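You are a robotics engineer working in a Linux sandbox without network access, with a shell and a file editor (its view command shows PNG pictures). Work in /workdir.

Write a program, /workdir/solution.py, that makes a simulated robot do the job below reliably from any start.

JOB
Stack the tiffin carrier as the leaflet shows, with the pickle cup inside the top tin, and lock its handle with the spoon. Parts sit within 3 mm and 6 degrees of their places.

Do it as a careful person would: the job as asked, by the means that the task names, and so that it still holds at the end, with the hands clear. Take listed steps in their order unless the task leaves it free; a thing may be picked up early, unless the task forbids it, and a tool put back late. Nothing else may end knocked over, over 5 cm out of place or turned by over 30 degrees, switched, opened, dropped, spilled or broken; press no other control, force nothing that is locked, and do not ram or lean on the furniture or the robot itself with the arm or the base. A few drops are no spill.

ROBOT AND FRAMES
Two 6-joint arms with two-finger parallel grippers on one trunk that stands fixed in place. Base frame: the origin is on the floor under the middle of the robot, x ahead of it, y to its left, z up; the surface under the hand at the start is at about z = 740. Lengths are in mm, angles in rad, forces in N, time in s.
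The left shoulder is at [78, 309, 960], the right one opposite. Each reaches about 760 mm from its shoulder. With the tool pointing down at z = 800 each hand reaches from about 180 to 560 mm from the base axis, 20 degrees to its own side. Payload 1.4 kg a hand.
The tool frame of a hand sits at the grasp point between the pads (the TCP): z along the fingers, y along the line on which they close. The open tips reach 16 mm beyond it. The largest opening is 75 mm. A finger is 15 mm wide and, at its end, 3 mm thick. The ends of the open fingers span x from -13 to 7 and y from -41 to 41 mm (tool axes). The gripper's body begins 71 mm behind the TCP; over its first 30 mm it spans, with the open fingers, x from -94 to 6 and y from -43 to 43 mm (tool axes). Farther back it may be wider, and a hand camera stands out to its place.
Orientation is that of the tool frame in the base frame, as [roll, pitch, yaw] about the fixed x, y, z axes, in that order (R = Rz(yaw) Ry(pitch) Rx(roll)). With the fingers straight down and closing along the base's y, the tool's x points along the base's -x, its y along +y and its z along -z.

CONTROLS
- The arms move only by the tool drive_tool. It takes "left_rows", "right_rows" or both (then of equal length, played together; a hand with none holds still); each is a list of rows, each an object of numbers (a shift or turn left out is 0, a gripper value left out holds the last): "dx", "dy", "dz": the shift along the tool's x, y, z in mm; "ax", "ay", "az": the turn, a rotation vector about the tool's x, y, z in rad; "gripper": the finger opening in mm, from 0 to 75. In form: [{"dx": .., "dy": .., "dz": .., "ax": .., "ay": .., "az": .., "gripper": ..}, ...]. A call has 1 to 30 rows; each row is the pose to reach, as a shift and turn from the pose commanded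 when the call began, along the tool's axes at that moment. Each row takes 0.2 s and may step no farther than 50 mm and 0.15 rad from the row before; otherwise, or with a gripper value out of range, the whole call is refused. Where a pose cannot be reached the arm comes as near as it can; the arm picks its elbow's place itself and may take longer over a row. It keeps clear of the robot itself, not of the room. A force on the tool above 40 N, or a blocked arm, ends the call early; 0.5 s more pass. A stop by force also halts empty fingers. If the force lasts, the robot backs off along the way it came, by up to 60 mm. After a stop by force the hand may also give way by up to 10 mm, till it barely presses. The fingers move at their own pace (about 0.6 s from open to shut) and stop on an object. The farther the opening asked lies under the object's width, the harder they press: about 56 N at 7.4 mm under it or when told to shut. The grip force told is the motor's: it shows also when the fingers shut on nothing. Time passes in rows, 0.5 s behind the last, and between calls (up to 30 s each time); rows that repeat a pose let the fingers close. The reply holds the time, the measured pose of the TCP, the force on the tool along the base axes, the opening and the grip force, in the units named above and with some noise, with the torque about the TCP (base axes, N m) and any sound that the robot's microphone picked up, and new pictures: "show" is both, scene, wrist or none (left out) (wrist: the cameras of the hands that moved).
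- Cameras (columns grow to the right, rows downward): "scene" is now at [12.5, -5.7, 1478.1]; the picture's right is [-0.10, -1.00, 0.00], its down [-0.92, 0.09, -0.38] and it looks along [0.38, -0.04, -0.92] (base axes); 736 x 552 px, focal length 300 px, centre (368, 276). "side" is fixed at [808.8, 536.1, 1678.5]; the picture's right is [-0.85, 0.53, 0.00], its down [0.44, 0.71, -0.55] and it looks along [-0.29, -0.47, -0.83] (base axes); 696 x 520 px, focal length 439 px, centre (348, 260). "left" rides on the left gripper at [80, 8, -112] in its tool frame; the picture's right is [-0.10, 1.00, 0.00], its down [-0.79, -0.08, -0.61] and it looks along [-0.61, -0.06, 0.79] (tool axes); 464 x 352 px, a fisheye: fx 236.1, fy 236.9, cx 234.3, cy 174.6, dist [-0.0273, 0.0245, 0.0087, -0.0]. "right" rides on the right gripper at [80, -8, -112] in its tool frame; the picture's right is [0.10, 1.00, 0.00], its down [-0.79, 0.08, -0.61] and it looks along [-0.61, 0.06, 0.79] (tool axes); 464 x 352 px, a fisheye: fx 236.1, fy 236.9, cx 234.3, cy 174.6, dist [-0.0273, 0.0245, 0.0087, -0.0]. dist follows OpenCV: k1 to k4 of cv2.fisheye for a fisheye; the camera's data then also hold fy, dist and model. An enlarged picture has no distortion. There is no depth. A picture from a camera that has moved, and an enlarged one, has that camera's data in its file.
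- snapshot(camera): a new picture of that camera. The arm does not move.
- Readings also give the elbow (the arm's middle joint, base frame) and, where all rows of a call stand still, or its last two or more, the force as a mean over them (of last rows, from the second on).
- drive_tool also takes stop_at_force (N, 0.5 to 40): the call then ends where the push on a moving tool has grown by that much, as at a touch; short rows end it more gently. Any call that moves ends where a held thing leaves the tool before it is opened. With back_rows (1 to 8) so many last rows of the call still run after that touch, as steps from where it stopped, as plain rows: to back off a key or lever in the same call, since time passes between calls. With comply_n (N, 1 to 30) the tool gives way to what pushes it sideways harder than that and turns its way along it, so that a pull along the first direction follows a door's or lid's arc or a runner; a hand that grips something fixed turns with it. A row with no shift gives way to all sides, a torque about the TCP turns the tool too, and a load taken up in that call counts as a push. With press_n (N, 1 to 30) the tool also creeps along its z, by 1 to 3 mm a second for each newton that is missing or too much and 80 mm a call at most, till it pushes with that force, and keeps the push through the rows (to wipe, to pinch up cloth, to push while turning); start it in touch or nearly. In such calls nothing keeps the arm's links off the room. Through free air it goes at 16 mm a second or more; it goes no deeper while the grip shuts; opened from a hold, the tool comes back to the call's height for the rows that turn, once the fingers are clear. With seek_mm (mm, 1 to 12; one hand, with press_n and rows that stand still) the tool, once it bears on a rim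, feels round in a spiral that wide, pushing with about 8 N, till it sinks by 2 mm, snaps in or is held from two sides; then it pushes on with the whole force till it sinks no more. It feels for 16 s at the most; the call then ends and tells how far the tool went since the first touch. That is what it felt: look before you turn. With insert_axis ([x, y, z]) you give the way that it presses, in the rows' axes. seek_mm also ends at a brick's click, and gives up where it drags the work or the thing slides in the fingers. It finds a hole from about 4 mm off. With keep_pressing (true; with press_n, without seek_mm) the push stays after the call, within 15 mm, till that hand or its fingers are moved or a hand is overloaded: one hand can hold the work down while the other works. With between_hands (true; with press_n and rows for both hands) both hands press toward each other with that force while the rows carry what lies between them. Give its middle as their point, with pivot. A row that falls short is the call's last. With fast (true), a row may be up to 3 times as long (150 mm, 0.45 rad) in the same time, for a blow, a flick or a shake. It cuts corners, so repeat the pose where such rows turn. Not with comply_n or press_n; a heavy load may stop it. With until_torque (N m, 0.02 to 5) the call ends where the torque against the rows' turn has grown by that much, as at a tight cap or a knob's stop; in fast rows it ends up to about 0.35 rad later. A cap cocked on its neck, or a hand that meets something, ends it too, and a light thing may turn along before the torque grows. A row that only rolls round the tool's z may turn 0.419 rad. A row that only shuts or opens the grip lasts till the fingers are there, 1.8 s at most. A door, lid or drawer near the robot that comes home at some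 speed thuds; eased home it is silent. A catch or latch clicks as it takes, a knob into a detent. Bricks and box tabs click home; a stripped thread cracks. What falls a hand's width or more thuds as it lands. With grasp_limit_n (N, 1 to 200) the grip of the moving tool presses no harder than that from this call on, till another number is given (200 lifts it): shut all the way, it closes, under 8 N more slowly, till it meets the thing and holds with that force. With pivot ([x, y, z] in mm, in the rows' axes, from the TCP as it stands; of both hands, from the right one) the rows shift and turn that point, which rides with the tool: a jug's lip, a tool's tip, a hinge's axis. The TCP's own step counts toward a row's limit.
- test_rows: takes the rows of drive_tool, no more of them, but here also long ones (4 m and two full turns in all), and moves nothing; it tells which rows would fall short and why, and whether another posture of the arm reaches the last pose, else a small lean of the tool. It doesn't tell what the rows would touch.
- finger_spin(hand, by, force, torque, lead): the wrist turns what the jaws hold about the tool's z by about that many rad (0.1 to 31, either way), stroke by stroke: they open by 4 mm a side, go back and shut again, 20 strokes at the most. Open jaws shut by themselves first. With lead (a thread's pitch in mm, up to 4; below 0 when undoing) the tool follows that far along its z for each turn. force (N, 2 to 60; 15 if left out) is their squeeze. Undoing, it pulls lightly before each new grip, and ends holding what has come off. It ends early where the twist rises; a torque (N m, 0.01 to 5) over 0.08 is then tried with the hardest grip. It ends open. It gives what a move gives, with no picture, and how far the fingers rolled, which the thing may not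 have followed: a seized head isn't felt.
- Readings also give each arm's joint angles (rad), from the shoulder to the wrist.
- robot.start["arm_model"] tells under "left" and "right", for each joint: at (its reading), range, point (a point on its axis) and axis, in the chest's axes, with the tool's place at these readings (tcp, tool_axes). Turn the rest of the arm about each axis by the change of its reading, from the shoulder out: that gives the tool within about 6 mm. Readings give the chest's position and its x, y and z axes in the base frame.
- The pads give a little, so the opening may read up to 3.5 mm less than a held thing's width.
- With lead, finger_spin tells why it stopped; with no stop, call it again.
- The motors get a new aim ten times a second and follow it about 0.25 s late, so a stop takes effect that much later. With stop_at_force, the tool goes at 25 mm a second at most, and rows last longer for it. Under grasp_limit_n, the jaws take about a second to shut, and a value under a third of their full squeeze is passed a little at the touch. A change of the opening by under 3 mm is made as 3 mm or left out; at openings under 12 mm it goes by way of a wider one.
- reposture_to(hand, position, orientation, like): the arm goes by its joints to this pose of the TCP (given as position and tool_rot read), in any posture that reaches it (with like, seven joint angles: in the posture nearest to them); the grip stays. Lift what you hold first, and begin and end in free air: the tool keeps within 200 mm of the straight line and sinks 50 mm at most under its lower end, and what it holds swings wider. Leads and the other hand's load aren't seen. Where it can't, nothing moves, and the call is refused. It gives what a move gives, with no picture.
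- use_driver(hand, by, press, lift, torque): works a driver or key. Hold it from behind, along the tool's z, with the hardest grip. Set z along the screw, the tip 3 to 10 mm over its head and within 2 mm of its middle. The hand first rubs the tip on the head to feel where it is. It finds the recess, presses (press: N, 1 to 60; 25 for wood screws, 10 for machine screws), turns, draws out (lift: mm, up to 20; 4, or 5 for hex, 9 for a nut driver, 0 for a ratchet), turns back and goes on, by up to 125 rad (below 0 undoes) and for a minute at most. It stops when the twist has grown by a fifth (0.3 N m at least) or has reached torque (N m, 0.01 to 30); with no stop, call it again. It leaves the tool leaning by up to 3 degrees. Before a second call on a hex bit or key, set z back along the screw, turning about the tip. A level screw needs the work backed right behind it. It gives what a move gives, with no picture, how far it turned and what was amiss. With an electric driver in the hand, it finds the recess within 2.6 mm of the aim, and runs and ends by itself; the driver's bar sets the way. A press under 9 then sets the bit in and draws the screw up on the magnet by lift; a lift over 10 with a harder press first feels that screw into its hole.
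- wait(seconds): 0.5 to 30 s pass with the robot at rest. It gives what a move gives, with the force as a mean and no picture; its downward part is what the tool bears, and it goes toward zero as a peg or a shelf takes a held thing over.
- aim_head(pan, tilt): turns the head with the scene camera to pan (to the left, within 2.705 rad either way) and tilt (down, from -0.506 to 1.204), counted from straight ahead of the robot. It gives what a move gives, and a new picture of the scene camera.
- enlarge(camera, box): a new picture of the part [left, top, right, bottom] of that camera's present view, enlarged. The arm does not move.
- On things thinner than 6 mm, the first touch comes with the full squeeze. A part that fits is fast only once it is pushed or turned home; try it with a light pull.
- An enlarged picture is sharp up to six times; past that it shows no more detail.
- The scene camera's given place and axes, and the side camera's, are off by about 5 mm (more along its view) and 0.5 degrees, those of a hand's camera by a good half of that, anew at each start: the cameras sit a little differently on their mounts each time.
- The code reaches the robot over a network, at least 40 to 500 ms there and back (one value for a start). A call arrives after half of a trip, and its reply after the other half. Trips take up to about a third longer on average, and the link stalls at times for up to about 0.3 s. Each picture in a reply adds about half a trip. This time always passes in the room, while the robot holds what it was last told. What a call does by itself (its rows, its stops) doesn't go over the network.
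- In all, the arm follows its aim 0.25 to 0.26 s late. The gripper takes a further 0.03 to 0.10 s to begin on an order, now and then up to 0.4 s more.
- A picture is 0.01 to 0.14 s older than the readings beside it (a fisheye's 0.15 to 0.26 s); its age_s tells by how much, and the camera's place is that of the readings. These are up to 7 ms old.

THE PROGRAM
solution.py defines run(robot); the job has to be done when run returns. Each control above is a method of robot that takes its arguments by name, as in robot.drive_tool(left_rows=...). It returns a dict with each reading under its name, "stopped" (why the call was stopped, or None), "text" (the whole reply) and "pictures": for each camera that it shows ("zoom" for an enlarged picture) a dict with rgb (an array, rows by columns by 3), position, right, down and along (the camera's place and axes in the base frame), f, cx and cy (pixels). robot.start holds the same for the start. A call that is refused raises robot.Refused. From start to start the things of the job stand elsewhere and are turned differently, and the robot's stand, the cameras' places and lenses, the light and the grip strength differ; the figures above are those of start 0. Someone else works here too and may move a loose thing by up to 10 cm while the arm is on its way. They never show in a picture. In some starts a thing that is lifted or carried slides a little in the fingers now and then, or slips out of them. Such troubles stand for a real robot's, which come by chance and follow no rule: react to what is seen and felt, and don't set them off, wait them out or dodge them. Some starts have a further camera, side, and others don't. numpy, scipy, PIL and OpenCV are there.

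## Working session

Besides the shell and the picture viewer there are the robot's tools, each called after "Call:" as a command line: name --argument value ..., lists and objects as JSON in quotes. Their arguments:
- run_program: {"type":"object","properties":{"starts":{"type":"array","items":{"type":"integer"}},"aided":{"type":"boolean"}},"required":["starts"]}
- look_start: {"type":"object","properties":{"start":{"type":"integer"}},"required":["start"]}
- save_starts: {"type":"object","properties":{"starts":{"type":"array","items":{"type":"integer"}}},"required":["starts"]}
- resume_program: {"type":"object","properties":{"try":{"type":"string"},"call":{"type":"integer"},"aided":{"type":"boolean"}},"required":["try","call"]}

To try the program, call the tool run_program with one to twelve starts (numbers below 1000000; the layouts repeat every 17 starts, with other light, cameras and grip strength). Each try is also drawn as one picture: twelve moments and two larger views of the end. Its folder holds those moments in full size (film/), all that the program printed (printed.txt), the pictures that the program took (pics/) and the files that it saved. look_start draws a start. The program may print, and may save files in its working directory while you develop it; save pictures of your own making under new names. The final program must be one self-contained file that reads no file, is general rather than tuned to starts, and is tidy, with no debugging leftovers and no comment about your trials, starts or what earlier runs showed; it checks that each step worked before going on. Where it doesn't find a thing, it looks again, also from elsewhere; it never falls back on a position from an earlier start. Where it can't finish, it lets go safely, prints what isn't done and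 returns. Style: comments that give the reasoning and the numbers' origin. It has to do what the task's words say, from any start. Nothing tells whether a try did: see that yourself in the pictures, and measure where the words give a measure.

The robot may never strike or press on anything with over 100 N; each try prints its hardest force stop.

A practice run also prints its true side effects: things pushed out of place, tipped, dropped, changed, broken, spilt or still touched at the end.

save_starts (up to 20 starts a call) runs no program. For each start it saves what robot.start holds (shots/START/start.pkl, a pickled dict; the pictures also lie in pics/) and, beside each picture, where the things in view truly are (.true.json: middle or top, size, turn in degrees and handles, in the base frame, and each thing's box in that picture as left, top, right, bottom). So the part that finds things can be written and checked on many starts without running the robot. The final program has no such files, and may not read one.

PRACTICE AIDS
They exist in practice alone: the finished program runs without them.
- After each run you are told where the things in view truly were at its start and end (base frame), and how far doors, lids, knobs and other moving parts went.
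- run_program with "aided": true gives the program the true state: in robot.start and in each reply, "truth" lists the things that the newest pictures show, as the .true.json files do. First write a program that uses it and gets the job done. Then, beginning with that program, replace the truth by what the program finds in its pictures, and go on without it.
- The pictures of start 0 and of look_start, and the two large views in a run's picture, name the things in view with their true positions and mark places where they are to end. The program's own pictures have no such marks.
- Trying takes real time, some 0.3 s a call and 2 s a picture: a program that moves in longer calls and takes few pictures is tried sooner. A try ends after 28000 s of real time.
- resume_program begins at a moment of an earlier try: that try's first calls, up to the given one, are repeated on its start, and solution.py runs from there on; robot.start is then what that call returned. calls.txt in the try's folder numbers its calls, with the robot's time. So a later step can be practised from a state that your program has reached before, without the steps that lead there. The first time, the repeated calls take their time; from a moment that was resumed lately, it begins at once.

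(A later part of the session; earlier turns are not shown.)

```bash
cd /workdir && ls && wc -l src/*.py tools/*.py exp/*.py && ls runs
```

```text
exp
pics
runs
shots
solution.py
src
start0
tools
view
  137 src/10_geom.py
  460 src/20_vision.py
  280 src/30_plan.py
  137 src/40_arm.py
   19 tools/kin0.py
   27 tools/m1.py
   20 tools/m2.py
   14 tools/m3.py
   15 tools/mont.py
   12 tools/t_cand.py
   40 tools/v.py
   50 exp/base.py
   20 exp/e1.py
   26 exp/e2.py
   33 exp/e3.py
    7 exp/e4.py
   34 exp/e5.py
   46 exp/e6.py
   29 exp/e7.py
 1406 total
002_start0
004_start4
005_start4
006_start4
007_start4
008_start13
009_start2
010_start0
010_start1
010_start19
010_start20
010_start22
010_start23
010_start26
010_start29
010_start32
010_start8
```

```bash
cd /workdir && cat src/10_geom.py src/20_vision.py
```

```text
import itertools

import cv2
import numpy as np
from scipy.ndimage import map_coordinates
from scipy.spatial.transform import Rotation

# ---------------------------------------------------------------- geometry
# Poses are 4 x 4 matrices in the base frame; lengths in mm, angles in rad.

DEG = np.pi / 180
X, Y, Z = np.eye(3)
FINGERS_DOWN = np.diag([-1.0, 1.0, -1.0])


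def rot(vector):
    return Rotation.from_rotvec(vector).as_matrix()


def rotvec(matrix):
    return Rotation.from_matrix(matrix).as_rotvec()


def pose(position, rotation=np.eye(3)):
    result = np.eye(4)
    result[:3, :3], result[:3, 3] = rotation, position
    return result


def level(position, yaw=0.0):
    return pose(position, rot(Z * yaw))


def shifted(place, shift):
    result = place.copy()
    result[..., :3, 3] += shift
    return result


def apply(place, points):
    """Points (n, 3) in the axes of one or many poses, told in the base frame."""
    return points @ np.swapaxes(place[..., :3, :3], -1, -2) + place[..., None, :3, 3]


def yaw_of(place):
    return np.arctan2(place[1, 0], place[0, 0])


def tilt_of(place):
    return np.arccos(np.clip(place[2, 2], -1, 1))


def wrap(angle, period=2 * np.pi):
    return (angle + period / 2) % period - period / 2


def norm(vectors):
    return np.linalg.norm(vectors, axis=-1)


def unit(vectors):
    return vectors / np.maximum(norm(vectors), 1e-9)[..., None]


def turn_onto(a, b):
    """The smallest rotation that takes the direction a to the direction b."""
    axis = np.cross(a, b)
    return rot(unit(axis) * np.arctan2(norm(axis), a @ b))


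def tool_axes(yaw, lean, roll=0.0):
    """Fingers down, leant about the closing line so that they point toward yaw."""
    return rot(Z * yaw) @ rot(X * roll) @ rot(-Y * lean) @ FINGERS_DOWN


def between(a, b, share):
    turn = rotvec(b[:3, :3] @ a[:3, :3].T)
    return pose(a[:3, 3] + share * (b[:3, 3] - a[:3, 3]), rot(share * turn) @ a[:3, :3])


inv = np.linalg.inv

# -------------------------------------------------------------- kinematics
# Link lengths and ranges are those of robot.start["arm_model"]. The joints here are
# swing, shoulder, elbow bend, wrist pitch, wrist side and roll, alike for both arms.

ARM_FOOT = {"left": np.array([60.0, 300.0, 960.0]), "right": np.array([60.0, -300.0, 960.0])}
SHOULDER_OUT, UPPER_ARM, FOREARM, WRIST_DROP = 20.0, 264.0, 252.24, 74.0
WRIST_IN_TOOL = np.array([-44.0, 0.0, -166.3])
FOREARM_KINK = 0.2402
JOINT_LOW = np.array([-2.58, -1.536, 0.2, -1.536, -1.536, -2.059])  # bend 0 is singular
JOINT_HIGH = np.array([2.58, 2.059, 2.81, 1.536, 1.536, 2.059])


def joints_for(hand, tools):
    """Joint angles for one or many tool poses; too far away shows as bend 0."""
    axes = tools[..., :3, :3]
    wrist = tools[..., :3, 3] + axes @ WRIST_IN_TOOL - ARM_FOOT[hand]
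    swing = np.arctan2(wrist[..., 1], wrist[..., 0])
    c, s = np.cos(swing)[..., None], np.sin(swing)[..., None]
    upright = axes @ FINGERS_DOWN
    outward = c * upright[..., 0, :] + s * upright[..., 1, :]
    sideways = c * upright[..., 1, :] - s * upright[..., 0, :]
    pitch = np.arctan2(outward[..., 2], upright[..., 2, 2])
    side = -np.arcsin(np.clip(sideways[..., 2], -1, 1))
    roll = np.arctan2(sideways[..., 0], sideways[..., 1])
    out = norm(wrist[..., :2]) + WRIST_DROP * np.sin(pitch) - SHOULDER_OUT
    up = wrist[..., 2] + WRIST_DROP * np.cos(pitch)
    cosine = (out**2 + up**2 - UPPER_ARM**2 - FOREARM**2) / (2 * UPPER_ARM * FOREARM)
    bend = np.arccos(np.clip(cosine, -1, 1))
    shoulder = np.arctan2(out, up) - np.arctan2(
        FOREARM * np.sin(bend), UPPER_ARM + FOREARM * np.cos(bend))
    wrist_pitch = pitch - shoulder - bend - FOREARM_KINK + np.pi
    return np.stack([swing, shoulder, bend, wrist_pitch, side, roll], axis=-1)


def tools_at(hand, joints):
    """Tool poses for rows of joint angles."""
    swing, shoulder, bend, wrist_pitch, side, roll = np.atleast_2d(joints).T
    pitch = wrist_pitch + shoulder + bend + FOREARM_KINK - np.pi
    out = (SHOULDER_OUT + UPPER_ARM * np.sin(shoulder) + FOREARM * np.sin(shoulder + bend)
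           - WRIST_DROP * np.sin(pitch))
    up = (UPPER_ARM * np.cos(shoulder) + FOREARM * np.cos(shoulder + bend)
          - WRIST_DROP * np.cos(pitch))
    wrist = ARM_FOOT[hand] + np.column_stack([out * np.cos(swing), out * np.sin(swing), up])
    axes = (rot(np.outer(swing, Z)) @ rot(np.outer(pitch, Y)) @ rot(np.outer(side, X))
            @ rot(np.outer(roll, Z)) @ FINGERS_DOWN)
    tools = np.tile(np.eye(4), (len(swing), 1, 1))
    tools[:, :3, :3], tools[:, :3, 3] = axes, wrist - axes @ WRIST_IN_TOOL
    return tools


def joint_room(hand, tools):
    """How far (rad) the tightest joint is from its end at these poses."""
    joints = joints_for(hand, tools)
    return np.minimum(joints - JOINT_LOW, JOINT_HIGH - joints).min(axis=-1)


# ------------------------------------------------------------------- parts
# Sizes measured on enlarged pictures. A part's origin is the middle of its foot, with x
# along the posts, lugs or slots; the spoon's is the middle of its axis, x toward the bowl.

TABLE = 740.0
POST_X, POST_TOP = 58.3, 177.0
HEIGHT = {"frame": 8.0, "tin": 48.0, "lid": 20.0, "cup": 23.0, "handle": 46.0, "spoon": 7.0}
RADIUS = {"frame": 60.0, "tin": 55.0, "lid": 55.0, "cup": 22.8}
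ROUND = ("lid", "cup")
SHANK_RADIUS = 2.5

# Colour layers in which an edge is looked for; ANY takes a step either way in any of them.
PALE, TEAL, BRIGHT, BLACK, ANY = range(5)

# An edge model is an array with a row for each sample: its point, half the stretch of edge
# that it stands for, the direction in which its layer falls, and the layer.


def edge_rows(points, along, falling, layer):
    points = np.atleast_2d(points)
    columns = [np.broadcast_to(v, points.shape) for v in (points, along, falling)]
    return np.column_stack(columns + [np.full(len(points), layer)])


def ring(radius, z, layer, falling=1, count=60):
    angles = (np.arange(count) + 0.5) * 2 * np.pi / count
    out = np.column_stack([np.cos(angles), np.sin(angles), np.zeros(count)])
    along = np.cross(Z, out) * min(1.5, np.pi * radius / count)
    return edge_rows(out * radius + Z * z, along, out * falling, layer)


def line(a, b, falling, layer, count):
    a, b = np.asarray(a, float), np.asarray(b, float)
    shares = (np.arange(count) + 0.5) / count
    return edge_rows(a + np.outer(shares, b - a), (b - a) * 0.35 / count, falling, layer)


def toward(edges, eye):
    """For samples on an upright wall round the z axis: how squarely it faces the eye."""
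    return np.sum(unit(edges[:, :2]) * unit(eye - edges[:, :3])[:, :2], axis=1)


def box_outline(middle, half, eye, layer, spacing, rounding=0.0, axes=(0, 1, 2)):
    """The edges of a box that form its outline as seen from the eye."""
    rows = [np.zeros((0, 10))]
    core = np.asarray(half, float) - rounding
    for axis, s, t in itertools.product(axes, (-1, 1), (-1, 1)):
        along, one, other = np.roll(np.eye(3), -axis, axis=0) * [[1], [s], [t]]
        centre = middle + (one + other) * core
        if ((eye - centre) @ one > 0) != ((eye - centre) @ other > 0):
            out = unit(np.cross(along, eye - centre))
            out *= np.sign(out @ (one + other))
            centre = centre + rounding * out
            count = int(2 * core[axis] / spacing)
            if count:
                rows.append(line(centre - along * core, centre + along * core, out, layer, count))
    return np.vstack(rows)


def sight_meets_box(points, eye, middle, half):
    sight = points - eye
    sight[np.abs(sight) < 1e-9] = 1e-9
    a, b = (np.subtract(middle, half) - eye) / sight, (np.add(middle, half) - eye) / sight
    return np.minimum(a, b).max(axis=1) < np.maximum(a, b).min(axis=1)


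def frame_edges(eye):
    rows = [ring(60, 8, PALE)]
    for x in (-POST_X, POST_X):
        # The posts mirror the table, so their sides are faint; their flat tips shine.
        rows.append(box_outline(np.array([x, 0, 90]), (1.5, 7, 73), eye, ANY, 14, axes=(2,)))
        for s in (-1, 1):
            edge = x + 0.7 * s
            rows.append(line((edge, -3, POST_TOP), (edge, 3, POST_TOP), s * X, PALE, 3))
            rows.append(line((x - 0.5, 3 * s, POST_TOP), (x + 0.5, 3 * s, POST_TOP),
                             s * Y, PALE, 3))
    return np.vstack(rows)


def tin_edges(eye):
    lugs = []
    for s, t in itertools.product((-1, 1), repeat=2):
        lugs.append(line((56 * s, 8.2 * t, 42), (64 * s, 8.2 * t, 42), -t * Y, PALE, 3))
        lugs.append(line((56 * s, 11.2 * t, 42), (64 * s, 11.2 * t, 42), t * Y, PALE, 3))
        lugs.append(line((64 * s, 8.2 * t, 42), (64 * s, 11.2 * t, 42), s * X, PALE, 1))
    lugs = np.vstack(lugs)
    sight = eye - lugs[:, :3]
    at_rim = lugs[:, :2] + sight[:, :2] * 6 / np.maximum(sight[:, 2:], 1)
    return np.vstack([ring(55, 48, PALE, count=80), lugs[norm(at_rim) > 56]])


def lid_edges(eye, seated=False):
    """Seated on a tin, a lid shows the lower edge of its flange in place of its plug's."""
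    outer, inner = ring(55, 20, TEAL), ring(49.6, 20, BRIGHT, falling=-1, count=40)
    lower = ring(55, 17.5, TEAL) if seated else ring(52.3, 3, TEAL)
    knob = ring(9.5, 14, BRIGHT, count=16)
    return np.vstack([outer[toward(outer, eye) < 0.03], inner[toward(inner, eye) < -0.1],
                      lower[toward(lower, eye) > (0.03 if seated else 0.22)],
                      knob[toward(knob, eye) > 0.1]])


def handle_edges(eye):
    boxes = [((0, 0, 1.5), (55, 13.5, 1.5), 0), ((0, 0, 1.5), (9, 32, 1.5), 0),
             ((0, 0, 40), (9, 32, 6), 2.5)]
    for s in (-1, 1):
        boxes += [((66.25 * s, 0, 1.5), (4.75, 13.5, 1.5), 0),
                  ((0, 29.5 * s, 20), (9, 2.5, 19), 1.5)]
        boxes += [((58.25 * s, 11 * t, 1.5), (3.25, 2.5, 1.5), 0) for t in (-1, 1)]
    edges = np.vstack([box_outline(np.array(middle), half, eye, BLACK, 4.2, rounding)
                       for middle, half, rounding in boxes])
    beside = edges[:, :3] + 1.6 * edges[:, 6:9]
    covered = [sight_meets_box(beside, eye, middle, half) for middle, half, _ in boxes]
    return edges[~np.any(covered, axis=0)]


def spoon_edges(eye):
    # The shank is a mirror: it is pale only where it throws the sight above the horizon.
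    rise = np.arctan2(eye[2], eye[1])
    across = np.array([0, -np.sin(rise), np.cos(rise)])
    rows = [line((-100, -0.4, 0.3), (-100, 0.4, 0.3), -X, PALE, 2)]
    for angle, s in ((rise / 2, -1), (rise / 2 + np.pi / 2, 1)):
        offset = SHANK_RADIUS * np.array([0, np.cos(angle), np.sin(angle)])
        rows.append(line(offset - 93 * X, offset + 56 * X, s * across, PALE, 22))
    bowl = ring(1, 0, PALE, count=36)
    bowl[:, :6] *= [21, 14, 0, 14, 9, 0]
    bowl[:, 0] += 79
    return np.vstack(rows + [bowl[bowl[:, 0] > 59.5]])


EDGES = {"frame": frame_edges, "tin": tin_edges, "lid": lid_edges,
         "seated lid": lambda eye: lid_edges(eye, seated=True),
         "cup": lambda eye: ring(RADIUS["cup"], 23, PALE, count=48),
         "handle": handle_edges, "spoon": spoon_edges}

# ------------------------------------------------------------------ vision


def camera_place(picture):
    axes = np.column_stack([picture["right"], picture["down"], picture["along"]])
    return pose(picture["position"], Rotation.from_matrix(axes).as_matrix())


def is_table(rgb):
    """The table is a dull red: green is about 0.67 of red, and blue nearly as strong."""
    r, g, b = np.moveaxis(rgb, -1, 0)
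    return (g < 0.8 * r) & (g < 1.33 * b)


class View:
    """A picture without distortion, its camera's pose, and its colour layers."""

    def __init__(self, picture, place):
        self.place, self.f = place, picture["f"]
        self.centre = np.array([picture["cx"], picture["cy"]]) - 0.5
        rgb = picture["rgb"].astype(np.float32)
        self.size = np.array(rgb.shape[1::-1])
        # Exposure differs between cameras, so the table's red is brought to 100.
        table = rgb[::4, ::4][is_table(rgb[::4, ::4])]
        if len(table) > 200:
            rgb *= 100 / np.clip(np.median(table[:, 0]), 60, 170)
        self.rgb = rgb
        r, g = rgb[..., 0], rgb[..., 1]
        self.layers = np.dstack([1.3 * (g - 0.67 * r), 0.7 * (g - r), g,
                                 -0.5 * (np.maximum(r, g) + np.abs(r - g))])

    @property
    def eye(self):
        return self.place[:3, 3]

    def project(self, points):
        local = (points - self.eye) @ self.place[:3, :3]
        return self.centre + self.f * local[..., :2] / np.maximum(local[..., 2:], 1.0)

    def on_plane(self, pixels, z):
        flat = (np.asarray(pixels) - self.centre) / self.f
        rays = np.concatenate([flat, np.ones_like(flat[..., :1])], -1) @ self.place[:3, :3].T
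        return self.eye + rays * (z - self.eye[2]) / np.minimum(rays[..., 2:], -1e-3)

    def scale_at(self, point):
        """Pixels per millimetre."""
        return self.f / max((point - self.eye) @ self.place[:3, 2], 30.0)

    def covered(self, pixels, bodies):
        """Which pixels lie outside the picture or within the outline of a convex body."""
        hidden = np.any((pixels < 2) | (pixels > self.size - 3), axis=1)
        for body in bodies:
            hidden |= inside_hull(pixels, self.project(body))
        return hidden


def inside_hull(points, corners):
    hull = cv2.convexHull(corners.astype(np.float32))[:, 0]
    sides, offsets = np.roll(hull, -1, axis=0) - hull, points[:, None] - hull
    return np.all(sides[:, 0] * offsets[..., 1] >= sides[:, 1] * offsets[..., 0], axis=1)


def sample(image, pixels):
    flat = pixels.reshape(pixels.shape[0], -1, 2).astype(np.float32)
    values = cv2.remap(image, flat, None, cv2.INTER_LINEAR, borderMode=cv2.BORDER_REPLICATE)
    return values.reshape(pixels.shape[:-1] + image.shape[2:])


class Drawn:
    """The edges of a part at a pose as a view would show them, less what bodies hide."""

    def __init__(self, kind, place, view, bodies=()):
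        edges = EDGES[kind]((view.eye - place[:3, 3]) @ place[:3, :3])
        self.total = len(edges)
        edges = edges[~view.covered(view.project(apply(place, edges[:, :3])), bodies)]
        self.points, self.layer = apply(place, edges[:, :3]), edges[:, 9].astype(int)
        self.pixels = view.project(self.points)
        self.along = view.project(self.points + edges[:, 3:6] @ place[:3, :3].T) - self.pixels
        falling = view.project(self.points + 0.1 * edges[:, 6:9] @ place[:3, :3].T) - self.pixels
        normal = unit(self.along[:, ::-1] * [1, -1])
        self.normal = normal * np.sign(np.sum(normal * falling, axis=1))[:, None]


def find_steps(view, drawn, reach):
    """Offset (px) and height of the likeliest step across each sample; height 0 if none."""
    pitch, blur = 0.5, 0.9
    kernel = np.arange(-5, 6) * pitch
    kernel = -kernel * np.exp(-0.5 * (kernel / blur) ** 2)
    kernel /= kernel[kernel > 0].sum()
    count = int(reach / pitch) + 7
    offsets = np.arange(-count, count + 1) * pitch
    pixels = (drawn.pixels[:, None, None] + offsets[:, None] * drawn.normal[:, None, None]
              + np.linspace(-1, 1, 7)[:, None, None] * drawn.along[:, None, None])
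    profile = sample(view.layers, pixels).mean(axis=1)
    fall = np.lib.stride_tricks.sliding_window_view(profile, len(kernel), axis=1) @ kernel
    fall = np.dstack([fall, 1.5 * norm(fall)])
    rows = np.arange(len(fall))
    fall, offsets = fall[rows, :, drawn.layer], offsets[6:-6]
    before, here, after = fall[:, :-2], fall[:, 1:-1], fall[:, 2:]
    peaks = np.where((here >= before) & (here > after) & (here > 6), here, 0)
    best = np.argmax(np.sqrt(peaks) * np.exp(-0.5 * (offsets / reach) ** 2), axis=1)
    a, b, c = before[rows, best], here[rows, best], after[rows, best]
    fraction = np.clip(0.5 * (c - a) / np.maximum(2 * b - a - c, 1e-6), -0.5, 0.5)
    return offsets[best] + pitch * fraction, peaks[rows, best]


class Fit:
    """A fitted pose; of the samples in view, `share` lie on a step, and `seen` of them all."""

    def __init__(self, place, hits=0.0, shown=1, total=1):
        self.place, self.share, self.seen = place, hits / max(shown, 1), hits / total

    @property
    def good(self):
        return self.share > 0.55 and self.seen > 0.25


FREE = (50, 50, 50, 0.3, 0.3, 0.3)  # spreads of a guess: x, y, z, and turns about them
STANDING = (50, 50, 1.5, 0.3 * DEG, 0.3 * DEG, 0.3)


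def refine(kind, place, sights, spread=FREE, reaches=(3.5, 2.5, 1.6, 1.0, 0.8), prior=None):
    """Pulls a model's edges onto the steps in (view, hiding bodies) pairs: robust least squares."""
    prior = place if prior is None else prior
    stiffness = np.diag(1 / np.square(spread))
    for reach in reaches:
        matches, shown, total = [], 0, 0
        for view, bodies in sights:
            drawn = Drawn(kind, place, view, bodies)
            if len(drawn.pixels) < 8:
                return Fit(place)
            scale = view.scale_at(drawn.points.mean(axis=0))
            offset, height = find_steps(view, drawn, max(reach * scale, 1.5))
            matches.append((view, apply(inv(place), drawn.points), drawn.normal / scale,
                            drawn.pixels + offset[:, None] * drawn.normal,
                            np.minimum(height / 18, 1)))
            shown, total = shown + len(offset), total + drawn.total
        for _ in range(4):
            astray = np.r_[place[:3, 3] - prior[:3, 3], rotvec(place[:3, :3] @ prior[:3, :3].T)]
            matrix, pull, hits = stiffness.copy(), -stiffness @ astray, 0.0
            for view, local, normal, found, strength in matches:
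                points = apply(place, local)
                pixels = view.project(points)
                miss = np.sum((found - pixels) * normal, axis=1)
                slope = np.column_stack([np.sum((view.project(points + 0.01 * axis) - pixels)
                                                * normal, axis=1) for axis in (X, Y, Z)]) / 0.01
                slope = np.hstack([slope, np.cross(points - place[:3, 3], slope)])
                # Neighbouring samples err together, so each counts as good to 0.4 mm only.
                weight = strength / (1 + (2.5 * miss / reach) ** 2) ** 2 / 0.4**2
                matrix += slope.T @ (weight[:, None] * slope)
                pull += slope.T @ (weight * miss)
                hits += np.sum((strength > 0) * np.exp(-(miss / 0.6) ** 4))
            step = np.linalg.solve(matrix, pull)
            place = pose(place[:3, 3] + step[:3], rot(step[3:]) @ place[:3, :3])
    return Fit(place, hits, shown, total)


class Slopes:
    """A shrunken picture's gradients, for scoring many poses of a model quickly."""

    def __init__(self, view, cell):
        self.cell = max(cell, 1.0)
        blurred = cv2.GaussianBlur(view.layers, (0, 0), 0.7 * self.cell)
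        columns, rows = (np.arange(0, n, self.cell) for n in view.size)
        down, right = np.gradient(sample(blurred, np.dstack(np.meshgrid(columns, rows))),
                                  axis=(0, 1))
        slopes = np.stack([right, down], axis=-1)
        self.slopes = np.pad(slopes[:, :, [PALE, TEAL, BRIGHT, BLACK, BRIGHT]],
                             ((1, 1), (1, 1), (0, 0), (0, 0)))

    def best_shift(self, drawn, span):
        """The best score of the drawn edges within span px either way, and its shift."""
        steps = np.arange(-int(span / self.cell), int(span / self.cell) + 1)
        cells = np.rint(drawn.pixels / self.cell).astype(int) + 1
        columns = np.clip(cells[:, :1] + steps, 0, self.slopes.shape[1] - 1)[:, None]
        rows = np.clip(cells[:, 1:] + steps, 0, self.slopes.shape[0] - 1)[:, :, None]
        layer = drawn.layer[:, None, None]
        fall = -np.einsum("nijk,nk->nij", self.slopes[rows, columns, layer], drawn.normal)
        score = np.clip(np.where(layer == ANY, np.abs(fall), fall) / 9, -0.3, 1).sum(axis=0)
        row, column = np.unravel_index(np.argmax(score), score.shape)
        return score[row, column] / drawn.total, steps[[column, row]] * self.cell


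def spun(place, angle):
    return place @ level((0, 0, 0), angle)


def locate(kind, guess, view, span, spread=FREE, turn=8 * DEG, riders=(), bodies=()):
    """Finds a part within span mm and turn rad of a guess.

    riders are bodies that hide it and go with it (in its axes); bodies stay where they are.
    """
    def hiding(place):
        return [apply(place, body) for body in riders] + list(bodies)

    middle = apply(guess, Z[None] * HEIGHT[kind.split()[-1]])[0]
    scale, sight = view.scale_at(middle), middle - view.eye
    coarse = Slopes(view, 1.5 * scale)
    has_ring = kind not in ("handle", "spoon")
    turns = [0] if has_ring else np.linspace(-turn, turn, 2 * int(turn / (2.5 * DEG)) + 1)
    # A wrong distance changes the apparent size enough to matter only from close by.
    depths = (-0.5 * span, -0.25 * span, 0, 0.25 * span, 0.5 * span) if norm(sight) < 400 else (0,)
    tries = []
    for angle, depth in itertools.product(turns, depths):
        place = shifted(spun(guess, angle), unit(sight) * depth)
        drawn = Drawn(kind, place, view, hiding(place))
        if len(drawn.pixels) >= 8:
            score, shift = coarse.best_shift(drawn, span * scale)
            shift = view.place[:3, :2] @ shift / view.scale_at(middle + unit(sight) * depth)
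            if spread[2] < 10:
                shift -= sight * shift[2] / sight[2]
            tries.append((score, shifted(place, shift)))
    best = Fit(guess)
    for _, place in sorted(tries, key=lambda t: -t[0])[:3]:
        fit = refine(kind, place, [(view, hiding(place))], spread)
        if kind in ("tin", "frame"):
            # The ring is placed; the lugs or posts now tell the turn.
            fine, slack = Slopes(view, 0.7 * scale), 3 * scale * (kind == "frame")
            places = [spun(fit.place, a) for a in np.arange(-turn, turn, DEG)]
            scores = [fine.best_shift(Drawn(kind, p, view, hiding(fit.place)), slack)[0]
                      for p in places]
            fit = refine(kind, places[np.argmax(scores)], [(view, hiding(fit.place))], spread,
                         (2.0, 1.4, 1.0, 0.8))
        if fit.seen > best.seen:
            best = fit
        if best.share > 0.85:
            break
    return best


class Plan:
    """A view laid flat on the table, CELL mm to the pixel, with x down the rows."""

    CELL = 3.0
    XS, YS = np.arange(90, 1020, CELL), np.arange(-850, 1000, CELL)
    # Each kind's colour, the height of its plainest face, and its half length and width.
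    SHAPES = {"tin": ("steel", 48, 55, 55), "lid": ("teal", 14, 55, 55),
              "cup": ("steel", 23, 22, 22), "handle": ("black", 3, 71, 13),
              "spoon": ("steel", 20, 100, 14)}

    def __init__(self, view):
        self.view = view
        r, g, b = np.moveaxis(view.rgb, -1, 0)
        grey = np.clip((g / (r + 1) - 0.74) / 0.14, 0, 1) * (g < 1.3 * r) * (g < 1.3 * b)
        colours = {"table": is_table(cv2.GaussianBlur(view.rgb, (0, 0), 1)),
                   "teal": np.clip((g - 1.2 * r) / 15, 0, 1),
                   "steel": grey * np.clip((g - 52) / 20, 0, 1),
                   "black": grey * np.clip((76 - g) / 15, 0, 1),
                   "light": ~is_table(view.rgb) & (r > 70)}
        self.colours = {name: image.astype(np.float32) for name, image in colours.items()}

    def flat(self, colour, height=0.0):
        points = np.stack(np.meshgrid(self.XS, self.YS, [TABLE + height], indexing="ij"), -1)
        pixels = self.view.project(points[:, :, 0]).astype(np.float32)
        return cv2.remap(self.colours[colour], pixels, None, cv2.INTER_LINEAR)

    def stencil(self, kind, yaw):
        """Weights that give a shape's mean colour less that of a band round it."""
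        _, _, length, width = self.SHAPES[kind]
        steps = np.arange(-(length + 12) // self.CELL, 1) * self.CELL
        x, y = np.meshgrid(*[np.r_[steps, -steps[-2::-1]]] * 2, indexing="ij")
        x, y = x * np.cos(yaw) + y * np.sin(yaw), y * np.cos(yaw) - x * np.sin(yaw)
        if length == width:
            pieces = [np.hypot(x, y) - length]
        elif kind == "spoon":
            pieces = [np.hypot((x - 79) / 1.5, y) - width,
                      np.maximum(np.abs(x + 22) - 76, np.abs(y) - 2.2)]
        else:
            pieces = [np.maximum(np.abs(x) - length, np.abs(y) - width)]
        weights = 0.0
        for outside in pieces:
            inside, band = outside < 0, (outside > 3) & (outside < 10)
            weights += inside / inside.sum() - band / band.sum()
        return (weights / len(pieces)).astype(np.float32)

    def candidates(self, kind, count, lift=0.0):
        """Rough poses of up to count patches shaped and coloured like this kind, best first."""
        colour, height, length, width = self.SHAPES[kind]
        image = self.flat(colour, height + lift)
        yaws = ([0.0] if length == width else
                np.arange(0, 360, 2.5) * DEG if kind == "spoon" else np.arange(0, 180, 5) * DEG)
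        score, best_yaw = np.full(image.shape, -1.0), np.zeros(image.shape)
        for yaw in yaws:
            match = cv2.filter2D(image, -1, self.stencil(kind, yaw))
            best_yaw[match > score] = yaw
            score = np.maximum(score, match)
        # Parts have table round them; patches on the leaflet, the walls and the arms don't.
        side = 2 * int((length + 45) / self.CELL) + 1
        score *= np.minimum(cv2.blur(self.flat("table", height + lift), (side, side)) / 0.3, 1)
        found = []
        while len(found) < count and score.max() > 0.33:
            i, j = np.unravel_index(np.argmax(score), score.shape)
            z = TABLE + lift + (height if kind == "spoon" else 0)
            found.append(level((self.XS[i], self.YS[j], z), best_yaw[i, j]))
            score[np.hypot(self.XS[:, None] - self.XS[i], self.YS - self.YS[j]) < length + 20] = -1
        return found

    def patches(self, mask, least_area):
        """Bounds (x from, x to, y from, y to) of the connected patches of a flat mask."""
        _, _, stats, _ = cv2.connectedComponentsWithStats(mask.astype(np.uint8))
        return [(self.XS[i], self.XS[i + rows - 1], self.YS[j], self.YS[j + columns - 1])
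                for j, i, columns, rows, area in stats[1:] if area * self.CELL**2 > least_area]

    def table_bounds(self):
        table = cv2.morphologyEx(self.flat("table"), cv2.MORPH_OPEN, np.ones((5, 5))) > 0.5
        bounds = np.array(self.patches(table, 1500)).reshape(-1, 4)
        if not len(bounds):
            return None
        return bounds[:, 0].min(), bounds[:, 1].max(), bounds[:, 2].min(), bounds[:, 3].max()

    def tall_things(self, table):
        """Bounds of light patches far larger than any part, such as the leaflet or a carton."""
        light = cv2.morphologyEx(self.flat("light"), cv2.MORPH_OPEN, np.ones((3, 3)))
        solid = 1 - self.flat("table")
        solid[(self.XS < 400) | (self.XS > table[1] - 15)] = 0
        solid[:, (self.YS < table[2] + 15) | (self.YS > table[3] - 15)] = 0
        side = 2 * int(62 / self.CELL) + 1
        solid = cv2.morphologyEx(solid, cv2.MORPH_OPEN, np.ones((side, side))) > 0.3
        return self.patches(solid & (cv2.blur(light, (side, side)) > 0.15), 10000)

    def free_radius(self):
        """For each cell, how far it is to anything that isn't bare table."""
        table = cv2.medianBlur((self.flat("table") > 0.5).astype(np.uint8), 3)
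        return cv2.distanceTransform(table, cv2.DIST_L2, 5) * self.CELL
```

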